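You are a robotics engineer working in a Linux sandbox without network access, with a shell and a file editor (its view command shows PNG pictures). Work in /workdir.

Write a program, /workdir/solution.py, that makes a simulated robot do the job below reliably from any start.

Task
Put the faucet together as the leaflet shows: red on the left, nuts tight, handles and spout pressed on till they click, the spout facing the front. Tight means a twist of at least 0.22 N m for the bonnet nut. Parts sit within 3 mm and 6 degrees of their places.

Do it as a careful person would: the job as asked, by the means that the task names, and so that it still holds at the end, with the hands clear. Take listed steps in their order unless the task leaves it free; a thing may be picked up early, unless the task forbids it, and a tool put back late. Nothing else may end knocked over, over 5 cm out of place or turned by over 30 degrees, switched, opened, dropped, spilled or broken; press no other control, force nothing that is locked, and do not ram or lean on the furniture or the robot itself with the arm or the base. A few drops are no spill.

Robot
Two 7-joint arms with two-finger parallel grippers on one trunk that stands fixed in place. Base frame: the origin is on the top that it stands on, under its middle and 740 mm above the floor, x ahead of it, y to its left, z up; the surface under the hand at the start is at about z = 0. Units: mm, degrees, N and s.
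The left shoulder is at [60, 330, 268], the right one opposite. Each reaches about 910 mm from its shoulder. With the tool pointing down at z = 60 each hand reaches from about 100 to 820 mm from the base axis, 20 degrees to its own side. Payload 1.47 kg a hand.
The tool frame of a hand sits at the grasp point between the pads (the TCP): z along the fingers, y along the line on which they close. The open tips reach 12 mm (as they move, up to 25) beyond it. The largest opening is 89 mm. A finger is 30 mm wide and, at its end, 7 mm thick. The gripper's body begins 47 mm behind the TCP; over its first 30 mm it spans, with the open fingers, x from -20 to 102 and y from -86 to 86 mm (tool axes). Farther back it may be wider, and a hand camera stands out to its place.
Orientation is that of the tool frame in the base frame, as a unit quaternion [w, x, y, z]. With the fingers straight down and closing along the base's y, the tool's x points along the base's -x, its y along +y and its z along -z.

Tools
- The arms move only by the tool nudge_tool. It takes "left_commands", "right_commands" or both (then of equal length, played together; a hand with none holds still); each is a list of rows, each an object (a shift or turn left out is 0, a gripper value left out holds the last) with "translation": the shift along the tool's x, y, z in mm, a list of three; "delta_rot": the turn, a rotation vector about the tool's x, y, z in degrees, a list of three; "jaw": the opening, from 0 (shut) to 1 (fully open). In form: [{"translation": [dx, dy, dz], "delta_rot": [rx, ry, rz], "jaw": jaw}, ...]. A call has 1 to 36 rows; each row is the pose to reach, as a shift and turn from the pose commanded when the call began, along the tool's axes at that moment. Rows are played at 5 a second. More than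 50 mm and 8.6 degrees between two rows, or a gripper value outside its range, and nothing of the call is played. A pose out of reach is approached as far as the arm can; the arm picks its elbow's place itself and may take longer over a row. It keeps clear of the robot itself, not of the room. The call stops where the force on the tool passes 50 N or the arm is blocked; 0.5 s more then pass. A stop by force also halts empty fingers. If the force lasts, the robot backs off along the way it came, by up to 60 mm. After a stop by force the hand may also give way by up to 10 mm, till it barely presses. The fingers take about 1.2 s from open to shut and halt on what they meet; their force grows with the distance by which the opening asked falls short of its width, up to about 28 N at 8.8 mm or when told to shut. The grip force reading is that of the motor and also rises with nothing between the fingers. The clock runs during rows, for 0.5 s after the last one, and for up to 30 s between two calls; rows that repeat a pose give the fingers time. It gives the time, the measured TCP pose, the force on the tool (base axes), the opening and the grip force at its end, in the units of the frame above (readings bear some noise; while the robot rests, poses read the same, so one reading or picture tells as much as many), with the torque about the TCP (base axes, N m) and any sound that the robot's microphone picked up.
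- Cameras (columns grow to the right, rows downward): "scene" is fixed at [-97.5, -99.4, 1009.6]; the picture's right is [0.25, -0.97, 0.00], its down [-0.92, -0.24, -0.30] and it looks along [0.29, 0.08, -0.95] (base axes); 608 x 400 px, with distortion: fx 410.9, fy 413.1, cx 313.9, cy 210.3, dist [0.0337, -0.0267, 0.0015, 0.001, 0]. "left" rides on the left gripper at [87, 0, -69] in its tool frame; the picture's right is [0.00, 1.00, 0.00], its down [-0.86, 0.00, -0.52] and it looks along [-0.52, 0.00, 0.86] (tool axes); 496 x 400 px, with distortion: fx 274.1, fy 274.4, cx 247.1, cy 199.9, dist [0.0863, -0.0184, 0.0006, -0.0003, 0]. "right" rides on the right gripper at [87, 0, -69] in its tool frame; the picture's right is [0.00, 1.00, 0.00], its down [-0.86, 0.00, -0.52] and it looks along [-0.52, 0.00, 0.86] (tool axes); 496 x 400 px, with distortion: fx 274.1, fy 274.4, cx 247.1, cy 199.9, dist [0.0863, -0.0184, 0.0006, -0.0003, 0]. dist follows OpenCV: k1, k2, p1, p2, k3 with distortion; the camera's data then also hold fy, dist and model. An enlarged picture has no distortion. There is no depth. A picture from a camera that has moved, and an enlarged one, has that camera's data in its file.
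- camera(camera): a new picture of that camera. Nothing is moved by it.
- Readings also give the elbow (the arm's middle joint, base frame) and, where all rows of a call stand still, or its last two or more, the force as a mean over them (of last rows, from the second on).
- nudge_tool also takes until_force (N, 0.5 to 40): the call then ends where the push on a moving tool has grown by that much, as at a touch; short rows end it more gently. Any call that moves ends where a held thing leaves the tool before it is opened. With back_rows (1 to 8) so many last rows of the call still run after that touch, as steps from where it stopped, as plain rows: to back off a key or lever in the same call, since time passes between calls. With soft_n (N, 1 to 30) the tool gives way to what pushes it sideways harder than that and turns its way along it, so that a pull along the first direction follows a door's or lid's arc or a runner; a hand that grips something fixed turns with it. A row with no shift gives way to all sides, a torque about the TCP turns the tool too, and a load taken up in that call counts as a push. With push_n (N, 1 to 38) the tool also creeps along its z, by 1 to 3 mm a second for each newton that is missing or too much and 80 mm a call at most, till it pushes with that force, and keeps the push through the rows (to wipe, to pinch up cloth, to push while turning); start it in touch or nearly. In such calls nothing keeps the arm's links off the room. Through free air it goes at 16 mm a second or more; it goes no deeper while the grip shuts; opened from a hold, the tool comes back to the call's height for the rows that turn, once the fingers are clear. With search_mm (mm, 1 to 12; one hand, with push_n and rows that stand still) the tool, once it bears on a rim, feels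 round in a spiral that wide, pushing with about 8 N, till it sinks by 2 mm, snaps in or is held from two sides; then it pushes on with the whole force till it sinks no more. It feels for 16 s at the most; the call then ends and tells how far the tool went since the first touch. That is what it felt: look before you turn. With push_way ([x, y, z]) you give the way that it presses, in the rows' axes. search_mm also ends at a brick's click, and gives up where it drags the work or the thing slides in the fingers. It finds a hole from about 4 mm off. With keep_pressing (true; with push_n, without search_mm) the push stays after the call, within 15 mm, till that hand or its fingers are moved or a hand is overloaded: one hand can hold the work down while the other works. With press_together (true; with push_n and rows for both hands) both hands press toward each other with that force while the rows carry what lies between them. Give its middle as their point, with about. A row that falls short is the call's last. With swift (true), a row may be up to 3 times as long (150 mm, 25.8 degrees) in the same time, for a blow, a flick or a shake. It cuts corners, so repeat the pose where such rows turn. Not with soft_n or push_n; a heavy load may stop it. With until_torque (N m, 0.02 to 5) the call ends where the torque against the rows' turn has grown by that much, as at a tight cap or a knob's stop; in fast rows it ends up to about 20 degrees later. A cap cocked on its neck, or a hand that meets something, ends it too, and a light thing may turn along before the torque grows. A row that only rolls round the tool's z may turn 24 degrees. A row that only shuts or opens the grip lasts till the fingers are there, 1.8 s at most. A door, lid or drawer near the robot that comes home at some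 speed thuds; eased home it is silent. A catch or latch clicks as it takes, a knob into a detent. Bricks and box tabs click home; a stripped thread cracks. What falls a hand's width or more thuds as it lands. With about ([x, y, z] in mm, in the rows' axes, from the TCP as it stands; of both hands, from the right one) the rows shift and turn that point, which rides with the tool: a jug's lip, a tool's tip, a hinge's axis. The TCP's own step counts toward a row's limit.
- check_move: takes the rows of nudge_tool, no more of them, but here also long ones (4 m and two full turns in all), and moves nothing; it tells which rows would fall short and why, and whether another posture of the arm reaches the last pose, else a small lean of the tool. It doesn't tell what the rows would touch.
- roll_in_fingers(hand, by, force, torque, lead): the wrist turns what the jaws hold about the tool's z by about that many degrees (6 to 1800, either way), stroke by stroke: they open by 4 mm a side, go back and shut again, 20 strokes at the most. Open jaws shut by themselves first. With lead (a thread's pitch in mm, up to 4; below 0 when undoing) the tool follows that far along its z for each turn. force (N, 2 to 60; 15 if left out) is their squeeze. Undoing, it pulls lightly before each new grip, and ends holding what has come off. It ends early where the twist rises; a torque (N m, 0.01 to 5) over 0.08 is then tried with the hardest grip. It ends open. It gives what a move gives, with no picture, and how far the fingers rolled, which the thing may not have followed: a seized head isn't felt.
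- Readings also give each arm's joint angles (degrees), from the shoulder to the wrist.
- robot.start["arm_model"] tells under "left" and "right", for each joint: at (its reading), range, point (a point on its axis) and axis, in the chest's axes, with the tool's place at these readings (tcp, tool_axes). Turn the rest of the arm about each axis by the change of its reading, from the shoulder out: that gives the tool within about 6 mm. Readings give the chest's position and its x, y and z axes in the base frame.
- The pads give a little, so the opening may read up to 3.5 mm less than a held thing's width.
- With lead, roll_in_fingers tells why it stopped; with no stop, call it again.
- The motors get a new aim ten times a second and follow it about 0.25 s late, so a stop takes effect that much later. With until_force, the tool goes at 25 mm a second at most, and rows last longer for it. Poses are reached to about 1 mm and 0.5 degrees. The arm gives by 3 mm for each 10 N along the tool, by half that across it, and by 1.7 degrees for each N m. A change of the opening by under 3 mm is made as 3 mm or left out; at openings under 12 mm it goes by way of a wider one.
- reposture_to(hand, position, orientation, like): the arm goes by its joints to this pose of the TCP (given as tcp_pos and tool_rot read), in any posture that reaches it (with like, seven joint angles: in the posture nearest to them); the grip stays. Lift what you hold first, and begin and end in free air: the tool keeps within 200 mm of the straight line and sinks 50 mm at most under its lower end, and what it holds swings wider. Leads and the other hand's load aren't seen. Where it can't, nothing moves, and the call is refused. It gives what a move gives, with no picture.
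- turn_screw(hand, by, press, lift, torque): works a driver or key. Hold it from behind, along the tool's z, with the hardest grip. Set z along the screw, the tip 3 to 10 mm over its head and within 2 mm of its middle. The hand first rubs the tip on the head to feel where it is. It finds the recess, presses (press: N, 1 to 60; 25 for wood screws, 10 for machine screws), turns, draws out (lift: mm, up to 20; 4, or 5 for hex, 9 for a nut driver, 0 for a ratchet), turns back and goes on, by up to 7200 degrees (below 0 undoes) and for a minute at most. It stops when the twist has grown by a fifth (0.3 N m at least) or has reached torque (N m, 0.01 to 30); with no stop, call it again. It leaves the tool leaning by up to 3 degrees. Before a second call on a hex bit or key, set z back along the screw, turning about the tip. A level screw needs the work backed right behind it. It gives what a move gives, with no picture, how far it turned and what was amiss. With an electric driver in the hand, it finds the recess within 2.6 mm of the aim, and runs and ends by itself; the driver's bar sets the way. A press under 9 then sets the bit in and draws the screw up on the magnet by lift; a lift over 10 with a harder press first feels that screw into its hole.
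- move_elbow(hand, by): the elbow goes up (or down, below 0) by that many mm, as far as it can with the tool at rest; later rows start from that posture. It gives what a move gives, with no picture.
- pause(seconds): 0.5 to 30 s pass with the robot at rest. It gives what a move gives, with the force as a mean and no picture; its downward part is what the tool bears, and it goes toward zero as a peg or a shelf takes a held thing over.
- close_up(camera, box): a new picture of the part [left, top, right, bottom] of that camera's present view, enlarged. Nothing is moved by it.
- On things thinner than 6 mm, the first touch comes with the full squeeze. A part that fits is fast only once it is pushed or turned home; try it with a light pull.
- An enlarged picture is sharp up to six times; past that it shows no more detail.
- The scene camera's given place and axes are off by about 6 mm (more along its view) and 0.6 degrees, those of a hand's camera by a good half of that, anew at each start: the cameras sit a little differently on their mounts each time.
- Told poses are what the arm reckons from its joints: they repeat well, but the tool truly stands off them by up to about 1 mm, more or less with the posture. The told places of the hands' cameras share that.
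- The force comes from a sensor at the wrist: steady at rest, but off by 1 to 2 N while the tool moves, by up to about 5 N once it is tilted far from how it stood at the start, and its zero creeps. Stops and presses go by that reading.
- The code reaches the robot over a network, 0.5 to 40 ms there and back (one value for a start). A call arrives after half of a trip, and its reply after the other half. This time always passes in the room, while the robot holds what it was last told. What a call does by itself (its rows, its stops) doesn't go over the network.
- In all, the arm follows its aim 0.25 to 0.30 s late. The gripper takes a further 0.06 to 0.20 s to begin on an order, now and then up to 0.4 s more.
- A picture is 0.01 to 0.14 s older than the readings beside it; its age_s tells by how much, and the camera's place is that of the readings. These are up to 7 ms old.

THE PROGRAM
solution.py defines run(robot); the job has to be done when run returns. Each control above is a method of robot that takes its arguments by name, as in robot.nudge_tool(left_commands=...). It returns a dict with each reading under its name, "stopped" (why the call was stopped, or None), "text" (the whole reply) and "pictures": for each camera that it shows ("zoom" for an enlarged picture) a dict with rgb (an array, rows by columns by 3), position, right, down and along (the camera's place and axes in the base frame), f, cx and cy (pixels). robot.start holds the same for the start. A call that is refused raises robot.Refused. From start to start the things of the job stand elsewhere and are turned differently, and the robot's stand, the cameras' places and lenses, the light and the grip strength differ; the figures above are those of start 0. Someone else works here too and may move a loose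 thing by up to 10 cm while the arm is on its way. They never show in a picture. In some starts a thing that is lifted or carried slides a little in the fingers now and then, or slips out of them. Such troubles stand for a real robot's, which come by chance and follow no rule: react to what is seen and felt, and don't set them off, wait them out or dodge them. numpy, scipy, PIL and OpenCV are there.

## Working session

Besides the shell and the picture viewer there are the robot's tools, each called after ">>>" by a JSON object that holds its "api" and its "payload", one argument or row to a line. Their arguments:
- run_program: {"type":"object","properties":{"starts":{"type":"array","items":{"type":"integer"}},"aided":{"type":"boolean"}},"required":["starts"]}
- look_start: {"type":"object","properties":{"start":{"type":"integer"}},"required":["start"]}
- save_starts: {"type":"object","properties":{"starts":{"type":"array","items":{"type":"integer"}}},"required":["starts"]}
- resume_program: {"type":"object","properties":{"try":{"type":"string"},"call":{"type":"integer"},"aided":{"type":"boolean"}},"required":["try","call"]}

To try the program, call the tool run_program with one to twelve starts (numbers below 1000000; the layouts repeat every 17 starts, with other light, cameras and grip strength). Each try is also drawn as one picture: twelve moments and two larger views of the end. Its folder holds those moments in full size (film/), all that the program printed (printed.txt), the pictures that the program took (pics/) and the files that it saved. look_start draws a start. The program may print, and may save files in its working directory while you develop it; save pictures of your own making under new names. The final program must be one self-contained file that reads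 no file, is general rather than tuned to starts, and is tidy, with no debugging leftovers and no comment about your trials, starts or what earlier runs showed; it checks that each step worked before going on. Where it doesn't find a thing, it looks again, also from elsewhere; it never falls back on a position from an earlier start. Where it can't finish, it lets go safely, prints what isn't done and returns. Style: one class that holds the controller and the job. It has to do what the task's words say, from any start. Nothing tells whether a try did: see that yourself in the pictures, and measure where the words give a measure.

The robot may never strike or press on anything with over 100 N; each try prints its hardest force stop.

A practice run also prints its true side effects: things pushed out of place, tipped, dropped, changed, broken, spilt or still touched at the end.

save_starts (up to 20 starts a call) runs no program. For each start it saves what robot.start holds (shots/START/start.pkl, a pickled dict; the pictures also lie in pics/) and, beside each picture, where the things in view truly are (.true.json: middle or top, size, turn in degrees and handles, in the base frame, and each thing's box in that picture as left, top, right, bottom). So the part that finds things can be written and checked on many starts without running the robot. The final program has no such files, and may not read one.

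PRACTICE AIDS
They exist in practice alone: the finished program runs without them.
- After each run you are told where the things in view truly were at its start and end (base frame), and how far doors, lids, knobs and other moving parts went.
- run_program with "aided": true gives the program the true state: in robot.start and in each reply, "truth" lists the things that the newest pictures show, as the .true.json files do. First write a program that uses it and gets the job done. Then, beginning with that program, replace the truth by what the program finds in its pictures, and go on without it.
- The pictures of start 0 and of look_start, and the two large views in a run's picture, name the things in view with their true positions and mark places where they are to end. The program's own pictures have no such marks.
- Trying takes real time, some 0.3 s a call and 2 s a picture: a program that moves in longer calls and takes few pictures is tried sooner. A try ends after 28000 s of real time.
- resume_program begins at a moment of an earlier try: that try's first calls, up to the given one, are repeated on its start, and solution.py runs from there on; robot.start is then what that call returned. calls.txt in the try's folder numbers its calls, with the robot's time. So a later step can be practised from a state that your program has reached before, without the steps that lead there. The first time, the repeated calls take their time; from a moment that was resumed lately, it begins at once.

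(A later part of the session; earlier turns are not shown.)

```bash
cd /workdir && grep -E "START|spout \[|drilled|lift rod|leaflet" v/truth.txt | cut -c1-110
cat > solution.py <<'EOF'
import numpy as np
from PIL import Image
def run(robot):
    print([m for m in dir(robot) if not m.startswith('_')])
    for box in ([340,25,440,125],[400,70,500,170],[330,90,430,190],[380,140,480,240],[430,110,530,210],[330,30,520,240],[245,110,345,230]):
        r=robot.close_up(camera='scene',box=box)
        print(r['text'], {k:(v if k!='rgb' else v.shape) for k,v in r['pictures']['zoom'].items()})
EOF
```

```text
START 0 [448.0, 115.7, 287.5] [424.9, -251.9, 320.2] [-0.3, 0.0, 268.1] [ -97.5  -99.4 1009.6] 410.9 274.1 (40
    drilled block [375.0, 246.0, 14.0] [200.0, 120.0, 28.0] -72.0 0 [0.0, 28.0]
    faucet spout [382.0, 207.0, 84.0] [34.0, 113.0, 158.0] -72.0 1 [4.0, 164.0]
    leaflet [602.0, -75.0, 133.0] [420.0, 193.0, 265.0] -87.0 0 [0.0, 265.0]
    lift rod [327.0, 302.0, 66.0] [14.0, 14.0, 119.0] -72.0 3 [6.0, 125.0]
START 1 [462.0, 28.2, 372.5] [220.0, -697.3, 299.3] [-0.0, 0.2, 267.8] [-120.   223.9  988.4] 394.8 274.1 (400
    drilled block [438.0, 182.0, 14.0] [200.0, 120.0, 28.0] -79.0 0 [0.0, 28.0]
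    faucet spout [440.0, 142.0, 84.0] [34.0, 113.0, 158.0] -79.0 1 [4.0, 164.0]
    leaflet [671.0, -138.0, 133.0] [420.0, 193.0, 265.0] -90.0 0 [0.0, 265.0]
    lift rod [398.0, 244.0, 66.0] [14.0, 14.0, 119.0] -79.0 3 [6.0, 125.0]
START 2 [462.3, -28.9, 267.5] [68.1, -730.5, 338.8] [0.1, 0.1, 268.1] [-254.1  395.8  679.5] 551.7 274.1 (400,
    drilled block [406.0, 123.0, 14.0] [200.0, 120.0, 28.0] -86.0 0 [0.0, 28.0]
    faucet spout [403.0, 83.0, 84.0] [34.0, 113.0, 158.0] -86.0 1 [4.0, 164.0]
    leaflet [660.0, -306.0, 133.0] [420.0, 193.0, 265.0] -92.0 0 [0.0, 265.0]
    lift rod [373.0, 189.0, 66.0] [14.0, 14.0, 119.0] -86.0 3 [6.0, 125.0]
START 3 [408.6, 217.2, 322.4] [446.2, -123.9, 277.1] [0.1, -0.1, 267.9] [-202.9  483.4  782.5] 551.7 274.1 (40
    drilled block [282.0, 325.0, 14.0] [200.0, 120.0, 28.0] -88.0 0 [0.0, 28.0]
    faucet spout [278.0, 285.0, 84.0] [34.0, 113.0, 158.0] -88.0 1 [4.0, 164.0]
    leaflet [642.0, -74.0, 133.0] [420.0, 193.0, 265.0] -88.0 0 [0.0, 265.0]
START 4 [372.2, 121.1, 309.0] [421.3, -267.8, 272.1] [0.1, -0.1, 268.1] [  62.5 -465.2  876.2] 518.5 274.1 (40
    drilled block [368.0, 310.0, 14.0] [200.0, 120.0, 28.0] -122.0 0 [0.0, 28.0]
    faucet spout [342.0, 279.0, 84.0] [34.0, 113.0, 158.0] -122.0 1 [4.0, 164.0]
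    leaflet [611.0, 75.0, 133.0] [420.0, 193.0, 265.0] -87.0 0 [0.0, 265.0]
    lift rod [380.0, 382.0, 66.0] [14.0, 14.0, 119.0] -122.0 3 [6.0, 125.0]
START 5 [361.0, 151.3, 320.5] [405.0, -224.0, 312.6] [0.1, -0.1, 268.1] [ -98.5 -496.7  949.4] 529.6 274.1 (40
    drilled block [247.0, 326.0, 14.0] [200.0, 120.0, 28.0] -66.0 0 [0.0, 28.0]
    faucet spout [258.0, 287.0, 84.0] [34.0, 113.0, 158.0] -66.0 1 [4.0, 164.0]
    leaflet [592.0, 89.0, 133.0] [420.0, 193.0, 265.0] -86.0 0 [0.0, 265.0]
    lift rod [194.0, 376.0, 66.0] [14.0, 14.0, 119.0] -66.0 3 [6.0, 125.0]
START 6 [359.4, 291.4, 356.1] [384.1, -74.8, 325.1] [-0.1, -0.1, 267.9] [-36.4 556.3 951. ] 404.4 274.1 (400, 
    drilled block [241.0, 286.0, 14.0] [200.0, 120.0, 28.0] -74.0 0 [0.0, 28.0]
    faucet spout [247.0, 246.0, 84.0] [34.0, 113.0, 158.0] -74.0 1 [4.0, 164.0]
    leaflet [659.0, 23.0, 133.0] [420.0, 193.0, 265.0] -91.0 0 [0.0, 265.0]
    lift rod [196.0, 343.0, 66.0] [14.0, 14.0, 119.0] -74.0 3 [6.0, 125.0]
START 7 [390.7, -31.1, 284.9] [68.0, -730.6, 361.5] [-0.1, 0.1, 268.1] [ 133.2 -659.7 1059.5] 438.5 274.1 (400
    drilled block [367.0, 64.0, 14.0] [200.0, 120.0, 28.0] -105.0 0 [0.0, 28.0]
    faucet spout [396.0, -120.0, 13.0] [34.0, 113.0, 158.0] -175.0 94 [-9.0, 36.0]
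    lift rod [358.0, 137.0, 66.0] [14.0, 14.0, 119.0] -105.0 3 [6.0, 125.0]
START 8 [376.3, 109.4, 306.9] [408.8, -270.9, 377.0] [0.0, -0.1, 268.0] [ -54.9 -149.8 1026.1] 521.3 274.1 (40
    drilled block [237.0, 173.0, 14.0] [200.0, 120.0, 28.0] -86.0 0 [0.0, 28.0]
    faucet spout [235.0, 133.0, 84.0] [34.0, 113.0, 158.0] -86.0 1 [4.0, 164.0]
    leaflet [568.0, 58.0, 133.0] [420.0, 193.0, 265.0] -88.0 0 [0.0, 265.0]
    lift rod [205.0, 239.0, 66.0] [14.0, 14.0, 119.0] -86.0 3 [6.0, 125.0]
START 9 [462.2, -23.4, 273.5] [403.0, -505.3, 282.4] [-0.1, 0.1, 268.0] [  21.3 -881.1  619.3] 441.9 274.1 (40
    drilled block [391.0, 182.0, 14.0] [200.0, 120.0, 28.0] -62.0 0 [0.0, 28.0]
    faucet spout [415.0, -29.0, 20.0] [34.0, 113.0, 158.0] 47.0 67 [-50.0, 91.0]
    leaflet [633.0, -46.0, 133.0] [420.0, 193.0, 265.0] -90.0 0 [0.0, 265.0]
    lift rod [335.0, 228.0, 66.0] [14.0, 14.0, 119.0] -62.0 3 [6.0, 125.0]
START 10 [375.4, 111.8, 317.4] [439.7, -240.7, 314.3] [-0.0, -0.0, 268.2] [ -37.6 -497.6  809.8] 484.9 274.1 (
    drilled block [292.0, 303.0, 14.0] [200.0, 120.0, 28.0] -106.0 0 [0.0, 28.0]
    faucet spout [276.0, 266.0, 84.0] [34.0, 113.0, 158.0] -106.0 1 [4.0, 164.0]
    leaflet [638.0, 79.0, 133.0] [420.0, 193.0, 265.0] -95.0 0 [0.0, 265.0]
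    lift rod [284.0, 376.0, 66.0] [14.0, 14.0, 119.0] -106.0 3 [6.0, 125.0]
START 11 [350.3, 175.8, 370.4] [414.5, -206.9, 275.6] [0.0, -0.1, 267.9] [-141.1  420.   850. ] 551.7 274.1 (4
    drilled block [355.0, 341.0, 14.0] [200.0, 120.0, 28.0] -90.0 0 [0.0, 28.0]
    faucet spout [407.0, 148.0, 41.0] [34.0, 113.0, 158.0] -163.0 96 [-20.0, 103.0]
    leaflet [614.0, 62.0, 133.0] [420.0, 193.0, 265.0] -83.0 0 [0.0, 265.0]
    lift rod [323.0, 413.0, 66.0] [14.0, 14.0, 119.0] -90.0 2 [6.0, 125.0]
START 12 [394.6, 241.8, 311.9] [367.0, -136.9, 361.9] [-0.1, -0.1, 267.9] [  77.1  -60.1 1018.6] 388.2 274.1 (
    drilled block [453.0, 317.0, 14.0] [200.0, 120.0, 28.0] -86.0 0 [0.0, 28.0]
    faucet spout [451.0, 277.0, 84.0] [34.0, 113.0, 158.0] -86.0 1 [4.0, 164.0]
    leaflet [637.0, 110.0, 133.0] [420.0, 193.0, 265.0] -89.0 0 [0.0, 265.0]
    lift rod [421.0, 383.0, 66.0] [14.0, 14.0, 119.0] -86.0 3 [6.0, 125.0]
START 13 [314.2, 438.5, 376.4] [463.0, 2.7, 303.9] [0.1, 0.0, 267.9] [  22.3  -33.3 1100.6] 438.1 274.1 (400, 
    drilled block [305.0, 424.0, 14.0] [200.0, 120.0, 28.0] -74.0 0 [0.0, 28.0]
    faucet spout [373.0, 373.0, 28.0] [34.0, 113.0, 158.0] -13.0 95 [-18.0, 73.0]
    leaflet [595.0, 170.0, 133.0] [420.0, 193.0, 265.0] -93.0 0 [0.0, 265.0]
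    lift rod [260.0, 482.0, 66.0] [14.0, 14.0, 119.0] -74.0 3 [6.0, 125.0]
START 14 [375.5, 111.1, 330.5] [342.8, -189.6, 369.9] [-0.1, -0.1, 268.0] [-9.460e+01  4.000e-01  7.825e+02] 2
    drilled block [307.0, 305.0, 14.0] [200.0, 120.0, 28.0] -76.0 0 [0.0, 28.0]
    faucet spout [312.0, 265.0, 84.0] [34.0, 113.0, 158.0] -76.0 1 [4.0, 164.0]
    leaflet [605.0, 105.0, 133.0] [420.0, 193.0, 265.0] -85.0 0 [0.0, 265.0]
    lift rod [264.0, 364.0, 66.0] [14.0, 14.0, 119.0] -76.0 3 [6.0, 125.0]
START 15 [462.0, 30.6, 278.8] [378.4, -266.3, 350.0] [0.1, 0.0, 267.9] [-117.3 -160.7  986.7] 447.9 274.1 (400
    drilled block [407.0, 197.0, 14.0] [200.0, 120.0, 28.0] -83.0 0 [0.0, 28.0]
    faucet spout [407.0, 156.0, 84.0] [34.0, 113.0, 158.0] -83.0 1 [4.0, 164.0]
    leaflet [614.0, -14.0, 133.0] [420.0, 193.0, 265.0] -93.0 0 [0.0, 265.0]
    lift rod [372.0, 260.0, 66.0] [14.0, 14.0, 119.0] -83.0 3 [6.0, 125.0]
START 16 [487.9, 126.1, 269.8] [335.7, -201.6, 356.3] [-0.0, -0.1, 267.9] [  13.9  -46.7 1058.4] 533.3 274.1 (
    drilled block [374.0, 344.0, 14.0] [200.0, 120.0, 28.0] -78.0 0 [0.0, 28.0]
    faucet spout [377.0, 304.0, 84.0] [34.0, 113.0, 158.0] -78.0 1 [4.0, 164.0]
    leaflet [659.0, -26.0, 133.0] [420.0, 193.0, 265.0] -90.0 0 [0.0, 265.0]
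    lift rod [333.0, 404.0, 66.0] [14.0, 14.0, 119.0] -78.0 3 [6.0, 125.0]
```

>>> {"api": "run_program", "payload": {
  "starts": [7],
  "aided": true
}}

```text
start 7: the program ran to its end; ended at 0 s after 7 calls; force stops 0; side effects: none; picture: runs/002_start7/film.png
truly, at the start (base frame, mm): hot cartridge middle [465.0, -241.0, 28.0], turned -5.0 degrees; trim bell middle [361.0, -614.0, 18.0], turned 125.0 degrees; cold cartridge middle [209.0, -79.0, 28.0], turned -103.0 degrees; trim bell middle [286.0, -708.0, 18.0], turned -22.0 degrees; spout collar middle [230.0, -305.0, 12.0], turned 83.0 degrees; lift rod middle [358.0, 137.0, 66.0], turned -105.0 degrees; bonnet nut middle [191.0, -405.0, 7.0], turned -78.0 degrees; hot handle middle [490.0, -541.0, 16.0], turned 14.0 degrees; bonnet nut middle [251.0, -460.0, 7.0], turned -103.0 degrees; cold handle middle [478.0, -352.0, 16.0], turned -80.0 degrees; faucet spout middle [396.0, -120.0, 13.0], turned -175.0 degrees; drilled block middle [367.0, 64.0, 14.0], turned -105.0 degrees
truly, at the end (base frame, mm): hot cartridge middle [465.0, -241.0, 28.0], turned -5.0 degrees; trim bell middle [361.0, -614.0, 18.0], turned 125.0 degrees; cold cartridge middle [209.0, -79.0, 28.0], turned -103.0 degrees; trim bell middle [286.0, -708.0, 18.0], turned -22.0 degrees; spout collar middle [230.0, -305.0, 12.0], turned 83.0 degrees; lift rod middle [358.0, 137.0, 66.0], turned -105.0 degrees; bonnet nut middle [191.0, -405.0, 7.0], turned -78.0 degrees; hot handle middle [490.0, -541.0, 16.0], turned 14.0 degrees; bonnet nut middle [251.0, -460.0, 7.0], turned -103.0 degrees; cold handle middle [478.0, -352.0, 16.0], turned -80.0 degrees; faucet spout middle [396.0, -120.0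, 13.0], turned -175.0 degrees; drilled block middle [367.0, 64.0, 14.0], turned -105.0 degrees
['Refused', 'start']
4.01 times; it has an f, cx and cy of its own {'position': array([ 133.2, -659.7, 1059.5]), 'right': array([ 0.8257, -0.5641,  0.    ]), 'down': array([-0.5289, -0.7741, -0.3478]), 'along': array([ 0.1962,  0.2872, -0.9376]), 'f': 1756.8, 'cx': 0.4, 'cy': 735.8, 'age_s': 0.101, 'rgb': (397, 608, 3)}
4.00 times; it has an f, cx and cy of its own {'position': array([ 133.2, -659.7, 1059.5]), 'right': array([ 0.8257, -0.5641,  0.    ]), 'down': array([-0.5289, -0.7741, -0.3478]), 'along': array([ 0.1962,  0.2872, -0.9376]), 'f': 1755.4, 'cx': -237.9, 'cy': 556.9, 'age_s': 0.054, 'rgb': (397, 608, 3)}
4.00 times; it has an f, cx and cy of its own {'position': array([ 133.2, -659.7, 1059.5]), 'right': array([ 0.8257, -0.5641,  0.    ]), 'down': array([-0.5289, -0.7741, -0.3478]), 'along': array([ 0.1962,  0.2872, -0.9376]), 'f': 1752.3, 'cx': 40.5, 'cy': 477.5, 'age_s': 0.074, 'rgb': (397, 608, 3)}
3.99 times; it has an f, cx and cy of its own {'position': array([ 133.2, -659.7, 1059.5]), 'right': array([ 0.8257, -0.5641,  0.    ]), 'down': array([-0.5289, -0.7741, -0.3478]), 'along': array([ 0.1962,  0.2872, -0.9376]), 'f': 1750.9, 'cx': -157.8, 'cy': 279.0, 'age_s': 0.094, 'rgb': (397, 608, 3)}
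4.00 times; it has an f, cx and cy of its own {'position': array([ 133.2, -659.7, 1059.5]), 'right': array([ 0.8257, -0.5641,  0.    ]), 'down': array([-0.5289, -0.7741, -0.3478]), 'along': array([ 0.1962,  0.2872, -0.9376]), 'f': 1753.8, 'cx': -356.2, 'cy': 398.1, 'age_s': 0.048, 'rgb': (397, 608, 3)}
1.90 times; it has an f, cx and cy of its own {'position': array([ 133.2, -659.7, 1059.5]), 'right': array([ 0.8257, -0.5641,  0.    ]), 'down': array([-0.5289, -0.7741, -0.3478]), 'along': array([ 0.1962,  0.2872, -0.9376]), 'f': 835.1, 'cx': 93.9, 'cy': 340.4, 'age_s': 0.068, 'rgb': (397, 608, 3)}
3.32 times; it has an f, cx and cy of its own {'position': array([ 133.2, -659.7, 1059.5]), 'right': array([ 0.8257, -0.5641,  0.    ]), 'down': array([-0.5289, -0.7741, -0.3478]), 'along': array([ 0.1962,  0.2872, -0.9376]), 'f': 1458.0, 'cx': 366.8, 'cy': 331.4, 'age_s': 0.088, 'rgb': (397, 608, 3)}
```

```bash
cd /workdir && ls -R runs | head -40; cat runs/002_start7/calls.txt
```

```text
runs:
002_start7

runs/002_start7:
calls.txt
film
film.png
pics
printed.txt
solution.py

runs/002_start7/film:
00_0s.png
01_0s.png
02_0s.png
03_0s.png
04_0s.png
05_0s.png
06_0s.png
07_0s.png
08_0s.png
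09_0s.png
10_0s.png
11_0s.png

runs/002_start7/pics:
000_left.json
000_left.png
000_right.json
000_right.png
000_scene.json
000_scene.png
001_zoom.json
001_zoom.png
002_zoom.json
002_zoom.png
003_zoom.json
003_zoom.png
004_zoom.json
004_zoom.png
1 0.1 s close_up
2 0.1 s close_up
3 0.1 s close_up
4 0.1 s close_up
5 0.1 s close_up
6 0.1 s close_up
7 0.2 s close_up
```

View /workdir/runs/002_start7/film.png

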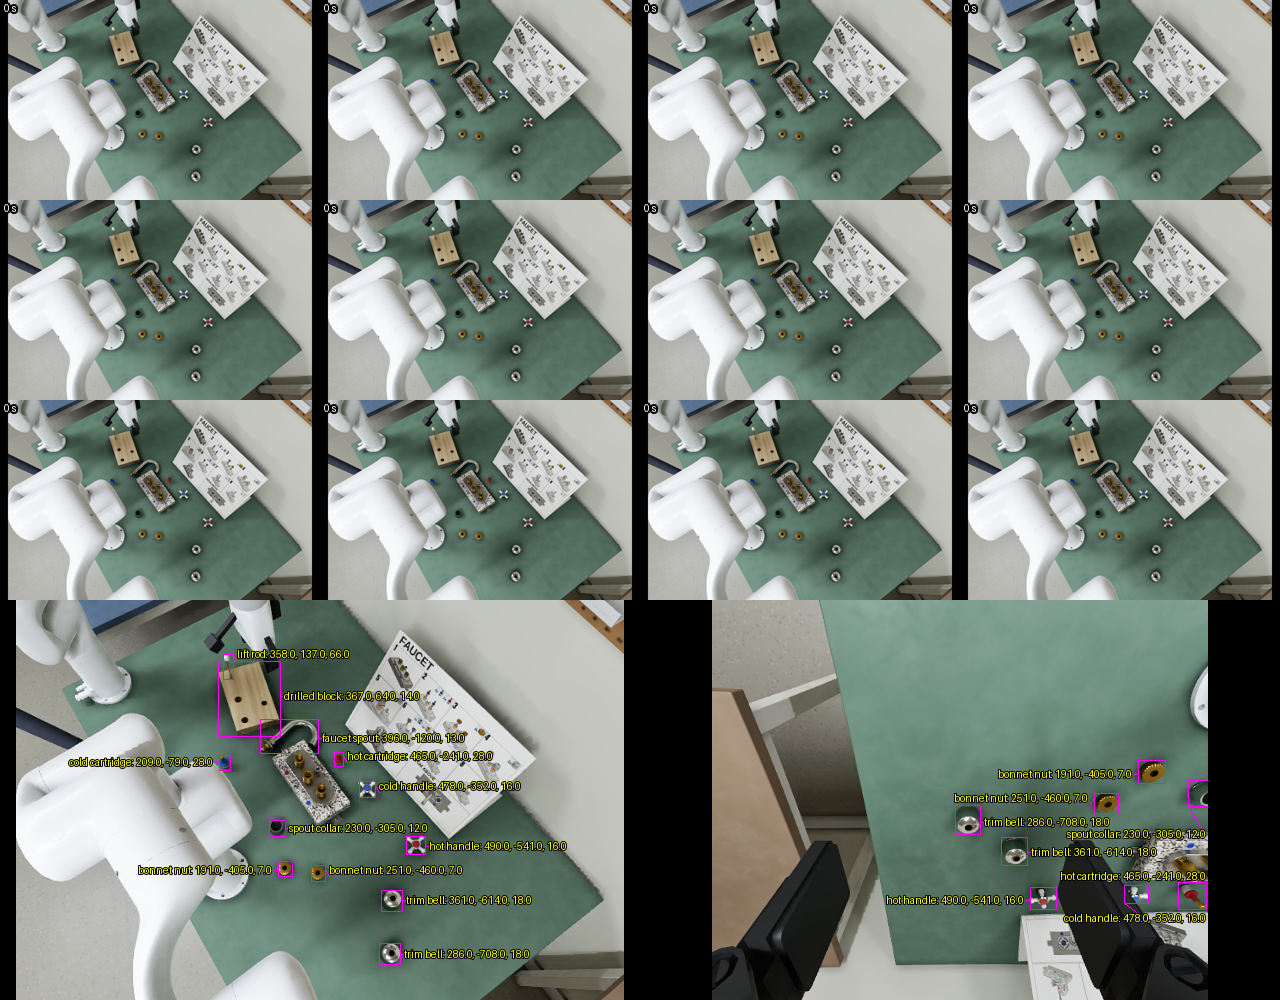

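```bash
cd /workdir && cat > lib.py <<'EOF'
import numpy as np, pickle
from PIL import Image
from scipy.spatial.transform import Rotation as Rot
DOWN=np.array([[-1.,0,0],[0,1,0],[0,0,-1]])
def Rz(a): return Rot.from_euler('z',a,degrees=True).as_matrix()
def Ry(a): return Rot.from_euler('y',a,degrees=True).as_matrix()
def Rx(a): return Rot.from_euler('x',a,degrees=True).as_matrix()
def down(yaw): return Rz(yaw)@DOWN
class B:
    def __init__(s,robot):
        s.r=robot; s.s=dict(robot.start); s.n=0
    def up(s,r):
        s.s.update(r); return r
    def pose(s,h):
        q=s.s[h+'_tool_rot']
        return np.array(s.s[h+'_tcp_pos'],float),Rot.from_quat([q[1],q[2],q[3],q[0]]).as_matrix()
    def rows(s,h,p,R=None,jaw=None,step=40,ang=8,hold=0):
        p0,R0=s.pose(h)
        if R is None: R=R0
        d=R0.T@(np.array(p,float)-p0); w=Rot.from_matrix(R0.T@R).as_rotvec(degrees=True)
        n=int(max(1,np.ceil(np.linalg.norm(d)/step),np.ceil(np.linalg.norm(w)/ang)))
        out=[]
        for i in list(range(1,n+1))+[n]*hold:
            row={'translation':(d*i/n).tolist(),'delta_rot':(w*i/n).tolist()}
            if jaw is not None: row['jaw']=float(np.clip(jaw/89,0,1))
            out.append(row)
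        return out
    def move(s,h,p,R=None,jaw=None,step=40,ang=8,hold=0,v=True,**kw):
        while True:
            rows=s.rows(h,p,R,jaw,step,ang,hold)
            r=s.up(s.r.nudge_tool(**{h+'_commands':rows[:36]},**kw))
            if len(rows)<=36 or r['stopped']: break
        if v: s.say(h,r,'move %s'%np.round(p,1))
        return r
    def nudge(s,h,rows,tag='nudge',**kw):
        r=s.up(s.r.nudge_tool(**{h+'_commands':rows},**kw)); s.say(h,r,tag); return r
    def say(s,h,r,tag):
        extra=[l for l in r['text'].split('\n') if not l.startswith(('left_','right_','t:','chest'))]
        p,R=s.pose(h)
        print(f"[{r.get('t')}] {h} {tag} -> {r[h+'_tcp_pos']} rot {np.round(Rot.from_matrix(R@DOWN.T).as_euler('xyz',degrees=True),1)} F {r[h+'_force']} T {r[h+'_ft_torque']} open {r[h+'_opening']} gf {r[h+'_gripper_force']} stop={r['stopped']} {extra}")
    def jaw(s,h,w):
        return s.nudge(h,[{'jaw':float(np.clip(w/89,0,1))}],'jaw %s'%w)
    def save(s,pic,name):
        Image.fromarray(np.asarray(pic['rgb']).astype(np.uint8)).save(name+'.png')
        d={k:v for k,v in pic.items() if k!='rgb'}
        d['state']={k:v for k,v in s.s.items() if k not in('pictures','text','arm_model')}
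        pickle.dump(d,open(name+'.pkl','wb'))
    def cam(s,c,name=None):
        r=s.r.camera(camera=c); p=r['pictures'][c]
        if 'truth' in r: s.s['truth']=r['truth']
        if name: s.save(p,name)
        return p
    def zoom(s,c,box,name=None):
        r=s.r.close_up(camera=c,box=[int(b) for b in box]); p=r['pictures']['zoom']
        if 'truth' in r: s.s['truth']=r['truth']
        if name: s.save(p,name)
        return p
def proj(pic,P):
    d=np.asarray(P,float)-pic['position']
    z=d@pic['along']; x=d@pic['right']/z; y=d@pic['down']/z
    if 'dist' in pic:
        k1,k2,p1,p2,k3=pic['dist']; r2=x*x+y*y; k=1+k1*r2+k2*r2*r2+k3*r2**3
        x,y=x*k+2*p1*x*y+p2*(r2+2*x*x),y*k+p1*(r2+2*y*y)+2*p2*x*y
    return np.stack([pic['f']*x+pic['cx'],pic.get('fy',pic['f'])*y+pic['cy']],-1)
EOF
cat lib.py > solution.py; cat >> solution.py <<'EOF'
def run(robot):
    b=B(robot)
    r=b.move('left',[350,300,350])
    print(r['text']); print(r.keys(), r['pictures'].keys())
    b.move('right',[350,-200,350])
    r=b.move('right',[430,-80,300],Ry(-28)@DOWN)
    b.cam('right','leaf')
    for i in range(3):
        for j in range(3):
            b.zoom('right',[30+i*140,10+j*100,30+i*140+160,10+j*100+129],f'leaf{i}{j}')
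    r=b.move('right',[470,-80,390],Ry(-28)@DOWN)
    b.cam('right','leafb')
    for i in range(3):
        for j in range(2):
            b.zoom('right',[30+i*140,40+j*100,30+i*140+160,40+j*100+129],f'leafb{i}{j}')
EOF
```

```text
(no output)
```

>>> {"api": "run_program", "payload": {
  "starts": [0],
  "aided": true
}}

```text
start 0: the program ran to its end; ended at 8 s after 21 calls; force stops 0; side effects: none; picture: runs/003_start0/film.png
truly, at the start (base frame, mm): hot cartridge middle [284.0, -5.0, 28.0], turned 160.0 degrees; trim bell middle [217.0, 51.0, 18.0], turned -128.0 degrees; cold cartridge middle [161.0, 274.0, 28.0], turned 174.0 degrees; trim bell middle [240.0, -87.0, 18.0], turned -48.0 degrees; spout collar middle [430.0, -221.0, 12.0], turned -44.0 degrees; lift rod middle [327.0, 302.0, 66.0], turned -72.0 degrees; bonnet nut middle [257.0, -159.0, 7.0], turned -119.0 degrees; hot handle middle [369.0, -370.0, 16.0], turned -88.0 degrees; bonnet nut middle [137.0, -233.0, 7.0], turned -98.0 degrees; cold handle middle [344.0, -281.0, 16.0], turned -123.0 degrees; faucet spout middle [382.0, 207.0, 84.0], turned -72.0 degrees; drilled block middle [375.0, 246.0, 14.0], turned -72.0 degrees; leaflet middle [602.0, -75.0, 133.0], turned -87.0 degrees
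truly, at the end (base frame, mm): hot cartridge middle [284.0, -5.0, 28.0], turned 160.0 degrees; trim bell middle [217.0, 51.0, 18.0], turned -128.0 degrees; cold cartridge middle [161.0, 274.0, 28.0], turned 174.0 degrees; trim bell middle [240.0, -87.0, 18.0], turned -48.0 degrees; spout collar middle [430.0, -221.0, 12.0], turned -44.0 degrees; lift rod middle [327.0, 302.0, 66.0], turned -72.0 degrees; bonnet nut middle [257.0, -159.0, 7.0], turned -119.0 degrees; hot handle middle [369.0, -370.0, 16.0], turned -88.0 degrees; bonnet nut middle [137.0, -233.0, 7.0], turned -98.0 degrees; cold handle middle [344.0, -281.0, 16.0], turned -123.0 degrees; faucet spout middle [382.0, 207.0, 84.0], turned -72.0 degrees; leaflet middle [602.0, -75.0, 133.0], turned -87.0 degrees; drilled block middle [375.0, 246.0, 14.0], turned -72.0 degrees
[1.9] left move [350 300 350] -> [349.9, 300.0, 349.9] rot [-0.1  0.   0. ] F [0.0, -0.1, -0.1] T [0.02, 0.0, -0.01] open 88.8 gf 0.1 stop=None ["left joints allow a turn about the tool's z of: [90.0, -360.0]"]
t: 1.9
left_tcp_pos: [349.9, 300.0, 349.9]
left_tool_rot: [0.0, 0.0, 1.0, -0.001]
left_force: [0.0, -0.1, -0.1]
left_ft_torque: [0.02, 0.0, -0.01]
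left_opening: 88.8
left_gripper_force: 0.1
left_joint angles: [25.6, -37.5, -13.3, 128.7, -8.0, 88.0, -164.7]
left_elbow: [-59.1, 400.0, 532.1]
right_tcp_pos: [424.9, -251.8, 320.2]
right_tool_rot: [0.0, 0.0, 1.0, 0.001]
right_force: [-0.2, 0.0, -0.1]
right_ft_torque: [0.01, -0.03, 0.0]
right_opening: 88.8
right_gripper_force: 0.1
right_joint angles: [89.9, -46.0, -53.4, 119.7, -35.2, 91.6, -134.3]
right_elbow: [102.0, -519.0, 494.1]
left joints allow a turn about the tool's z of: [90.0, -360.0]
chest position: [-0.3, 0.0, 268.1]
chest axes: [[1.0, 0.0001, 0.0], [-0.0001, 1.0, 0.0], [0.0, 0.0, 1.0]]
dict_keys(['stopped', 'text', 't', 'left_tcp_pos', 'left_tool_rot', 'left_force', 'left_ft_torque', 'left_opening', 'left_gripper_force', 'left_joint angles', 'left_elbow', 'right_tcp_pos', 'right_tool_rot', 'right_force', 'right_ft_torque', 'right_opening', 'right_gripper_force', 'right_joint angles', 'right_elbow', "left joints allow a turn about the tool's z of", 'chest position', 'chest axes', 'truth', 'pictures']) dict_keys([])
[3.1] right move [ 350 -200  350] -> [349.7, -200.1, 349.6] rot [ 0.  -0.1  0. ] F [0.1, -0.3, -0.2] T [0.05, 0.02, 0.0] open 88.8 gf 0.1 stop=None ["right joints allow a turn about the tool's z of: [360.0, -100.0]"]
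[4.5] right move [430 -80 300] -> [430.2, -80.1, 300.6] rot [  0.1 -27.7  -0.3] F [0.1, 0.3, -0.1] T [-0.03, -0.01, -0.02] open 88.8 gf 0.1 stop=None ["right joints allow a turn about the tool's z of: [300.0, -80.0]"]
[6.9] right move [470 -80 390] -> [469.4, -79.3, 389.7] rot [  0.2 -28.2   0.1] F [-0.3, 0.0, -0.1] T [-0.01, -0.05, -0.01] open 88.8 gf 0.1 stop=None ["right joints allow a turn about the tool's z of: [310.0, -70.0]"]
```

>>> {"api": "save_starts", "payload": {
  "starts": [17,18,19,20,21,22,23,24,25,26,27,28,29,30,31,32,33,41,43,45]
}}

```text
shots/17: start.pkl, pics/000_scene.true.json, pics/000_right.true.json, pics/000_left.true.json
shots/18: start.pkl, pics/000_scene.true.json, pics/000_right.true.json, pics/000_left.true.json
shots/19: start.pkl, pics/000_scene.true.json, pics/000_right.true.json, pics/000_left.true.json
shots/20: start.pkl, pics/000_scene.true.json, pics/000_right.true.json, pics/000_left.true.json
shots/21: start.pkl, pics/000_scene.true.json, pics/000_right.true.json, pics/000_left.true.json
shots/22: start.pkl, pics/000_scene.true.json, pics/000_right.true.json, pics/000_left.true.json
shots/23: start.pkl, pics/000_scene.true.json, pics/000_right.true.json, pics/000_left.true.json
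shots/24: start.pkl, pics/000_scene.true.json, pics/000_right.true.json, pics/000_left.true.json
shots/25: start.pkl, pics/000_scene.true.json, pics/000_right.true.json, pics/000_left.true.json
shots/26: start.pkl, pics/000_scene.true.json, pics/000_right.true.json, pics/000_left.true.json
shots/27: start.pkl, pics/000_scene.true.json, pics/000_right.true.json, pics/000_left.true.json
shots/28: start.pkl, pics/000_scene.true.json, pics/000_right.true.json, pics/000_left.true.json
shots/29: start.pkl, pics/000_scene.true.json, pics/000_right.true.json, pics/000_left.true.json
shots/30: start.pkl, pics/000_scene.true.json, pics/000_right.true.json, pics/000_left.true.json
shots/31: start.pkl, pics/000_scene.true.json, pics/000_right.true.json, pics/000_left.true.json
shots/32: start.pkl, pics/000_scene.true.json, pics/000_right.true.json, pics/000_left.true.json
shots/33: start.pkl, pics/000_scene.true.json, pics/000_right.true.json, pics/000_left.true.json
shots/41: start.pkl, pics/000_scene.true.json, pics/000_right.true.json, pics/000_left.true.json
shots/43: start.pkl, pics/000_scene.true.json, pics/000_right.true.json, pics/000_left.true.json
shots/45: start.pkl, pics/000_scene.true.json, pics/000_right.true.json, pics/000_left.true.json
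```

```bash
cd /workdir && ls runs/003_start0; cat > mont.py <<'EOF'
import sys
from PIL import Image, ImageDraw
# mont.py out cols [rot] [scale=..] files
out=sys.argv[1]; cols=int(sys.argv[2]); fs=sys.argv[3:]
rot=False; sc=1
while fs[0]=='rot' or fs[0].startswith('scale='):
    if fs[0]=='rot': rot=True
    else: sc=float(fs[0][6:])
    fs=fs[1:]
ims=[Image.open(f).convert('RGB') for f in fs]
if rot: ims=[i.rotate(180) for i in ims]
if sc!=1: ims=[i.resize((int(i.width*sc),int(i.height*sc)),Image.LANCZOS) for i in ims]
w=max(i.width for i in ims); h=max(i.height for i in ims)
W=Image.new('RGB',(w*cols,h*((len(ims)+cols-1)//cols)))
for k,(i,f) in enumerate(zip(ims,fs)):
    W.paste(i,((k%cols)*w,(k//cols)*h)); ImageDraw.Draw(W).text(((k%cols)*w+3,(k//cols)*h+3),'/'.join(f.split('/')[-2:]),fill=(255,0,255))
W.save(out)
EOF
R=runs/003_start0; python3 mont.py v/a.png 2 rot $R/leaf.png $R/leafb.png; python3 mont.py v/b.png 3 rot $R/leaf22.png $R/leaf12.png $R/leaf02.png $R/leaf21.png $R/leaf11.png $R/leaf01.png $R/leaf20.png $R/leaf10.png $R/leaf00.png;  python3 mont.py v/c.png 3 rot $R/leafb21.png $R/leafb11.png $R/leafb01.png $R/leafb20.png $R/leafb10.png $R/leafb00.png
python3 -c "
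import json,pickle
for s in list(range(17,34))+[41,43,45]:
    d=pickle.load(open(f'shots/{s}/start.pkl','rb'))
    T={}
    for c in ['scene','left','right']:
        for t in json.load(open(f'shots/{s}/pics/000_{c}.true.json'))['things']:
            T[t['name']]=t
    t=T.get('faucet spout'); print(s,s%17,d['left_tcp_pos'],d['right_tcp_pos'],d['pictures']['scene']['position'],t and (t['centre'],t['yaw'],t['tilt']),T['drilled block']['centre'],T['hot cartridge']['centre'])
"
```

```text
calls.txt
film
film.png
leaf.pkl
leaf.png
leaf00.pkl
leaf00.png
leaf01.pkl
leaf01.png
leaf02.pkl
leaf02.png
leaf10.pkl
leaf10.png
leaf11.pkl
leaf11.png
leaf12.pkl
leaf12.png
leaf20.pkl
leaf20.png
leaf21.pkl
leaf21.png
leaf22.pkl
leaf22.png
leafb.pkl
leafb.png
leafb00.pkl
leafb00.png
leafb01.pkl
leafb01.png
leafb10.pkl
leafb10.png
leafb11.pkl
leafb11.png
leafb20.pkl
leafb20.png
leafb21.pkl
leafb21.png
pics
printed.txt
solution.py
17 0 [380.1, 94.2, 307.9] [361.9, -149.2, 363.6] [ 103.4 -778.8  646.5] ([382.0, 207.0, 84.0], -72.0, 1) [375.0, 246.0, 14.0] [284.0, -5.0, 28.0]
18 1 [462.9, 7.1, 357.6] [418.2, -436.9, 298.1] [ 83.5 642.9 651.7] ([440.0, 142.0, 84.0], -79.0, 1) [438.0, 182.0, 14.0] [161.0, 191.0, 28.0]Traceback (most recent call last):
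  File "<string>", line 9, in <module>
    t=T.get('faucet spout'); print(s,s%17,d['left_tcp_pos'],d['right_tcp_pos'],d['pictures']['scene']['position'],t and (t['centre'],t['yaw'],t['tilt']),T['drilled block']['centre'],T['hot cartridge']['centre'])
                                                                                                                                                                                      ~^^^^^^^^^^^^^^^^^
KeyError: 'hot cartridge'
```

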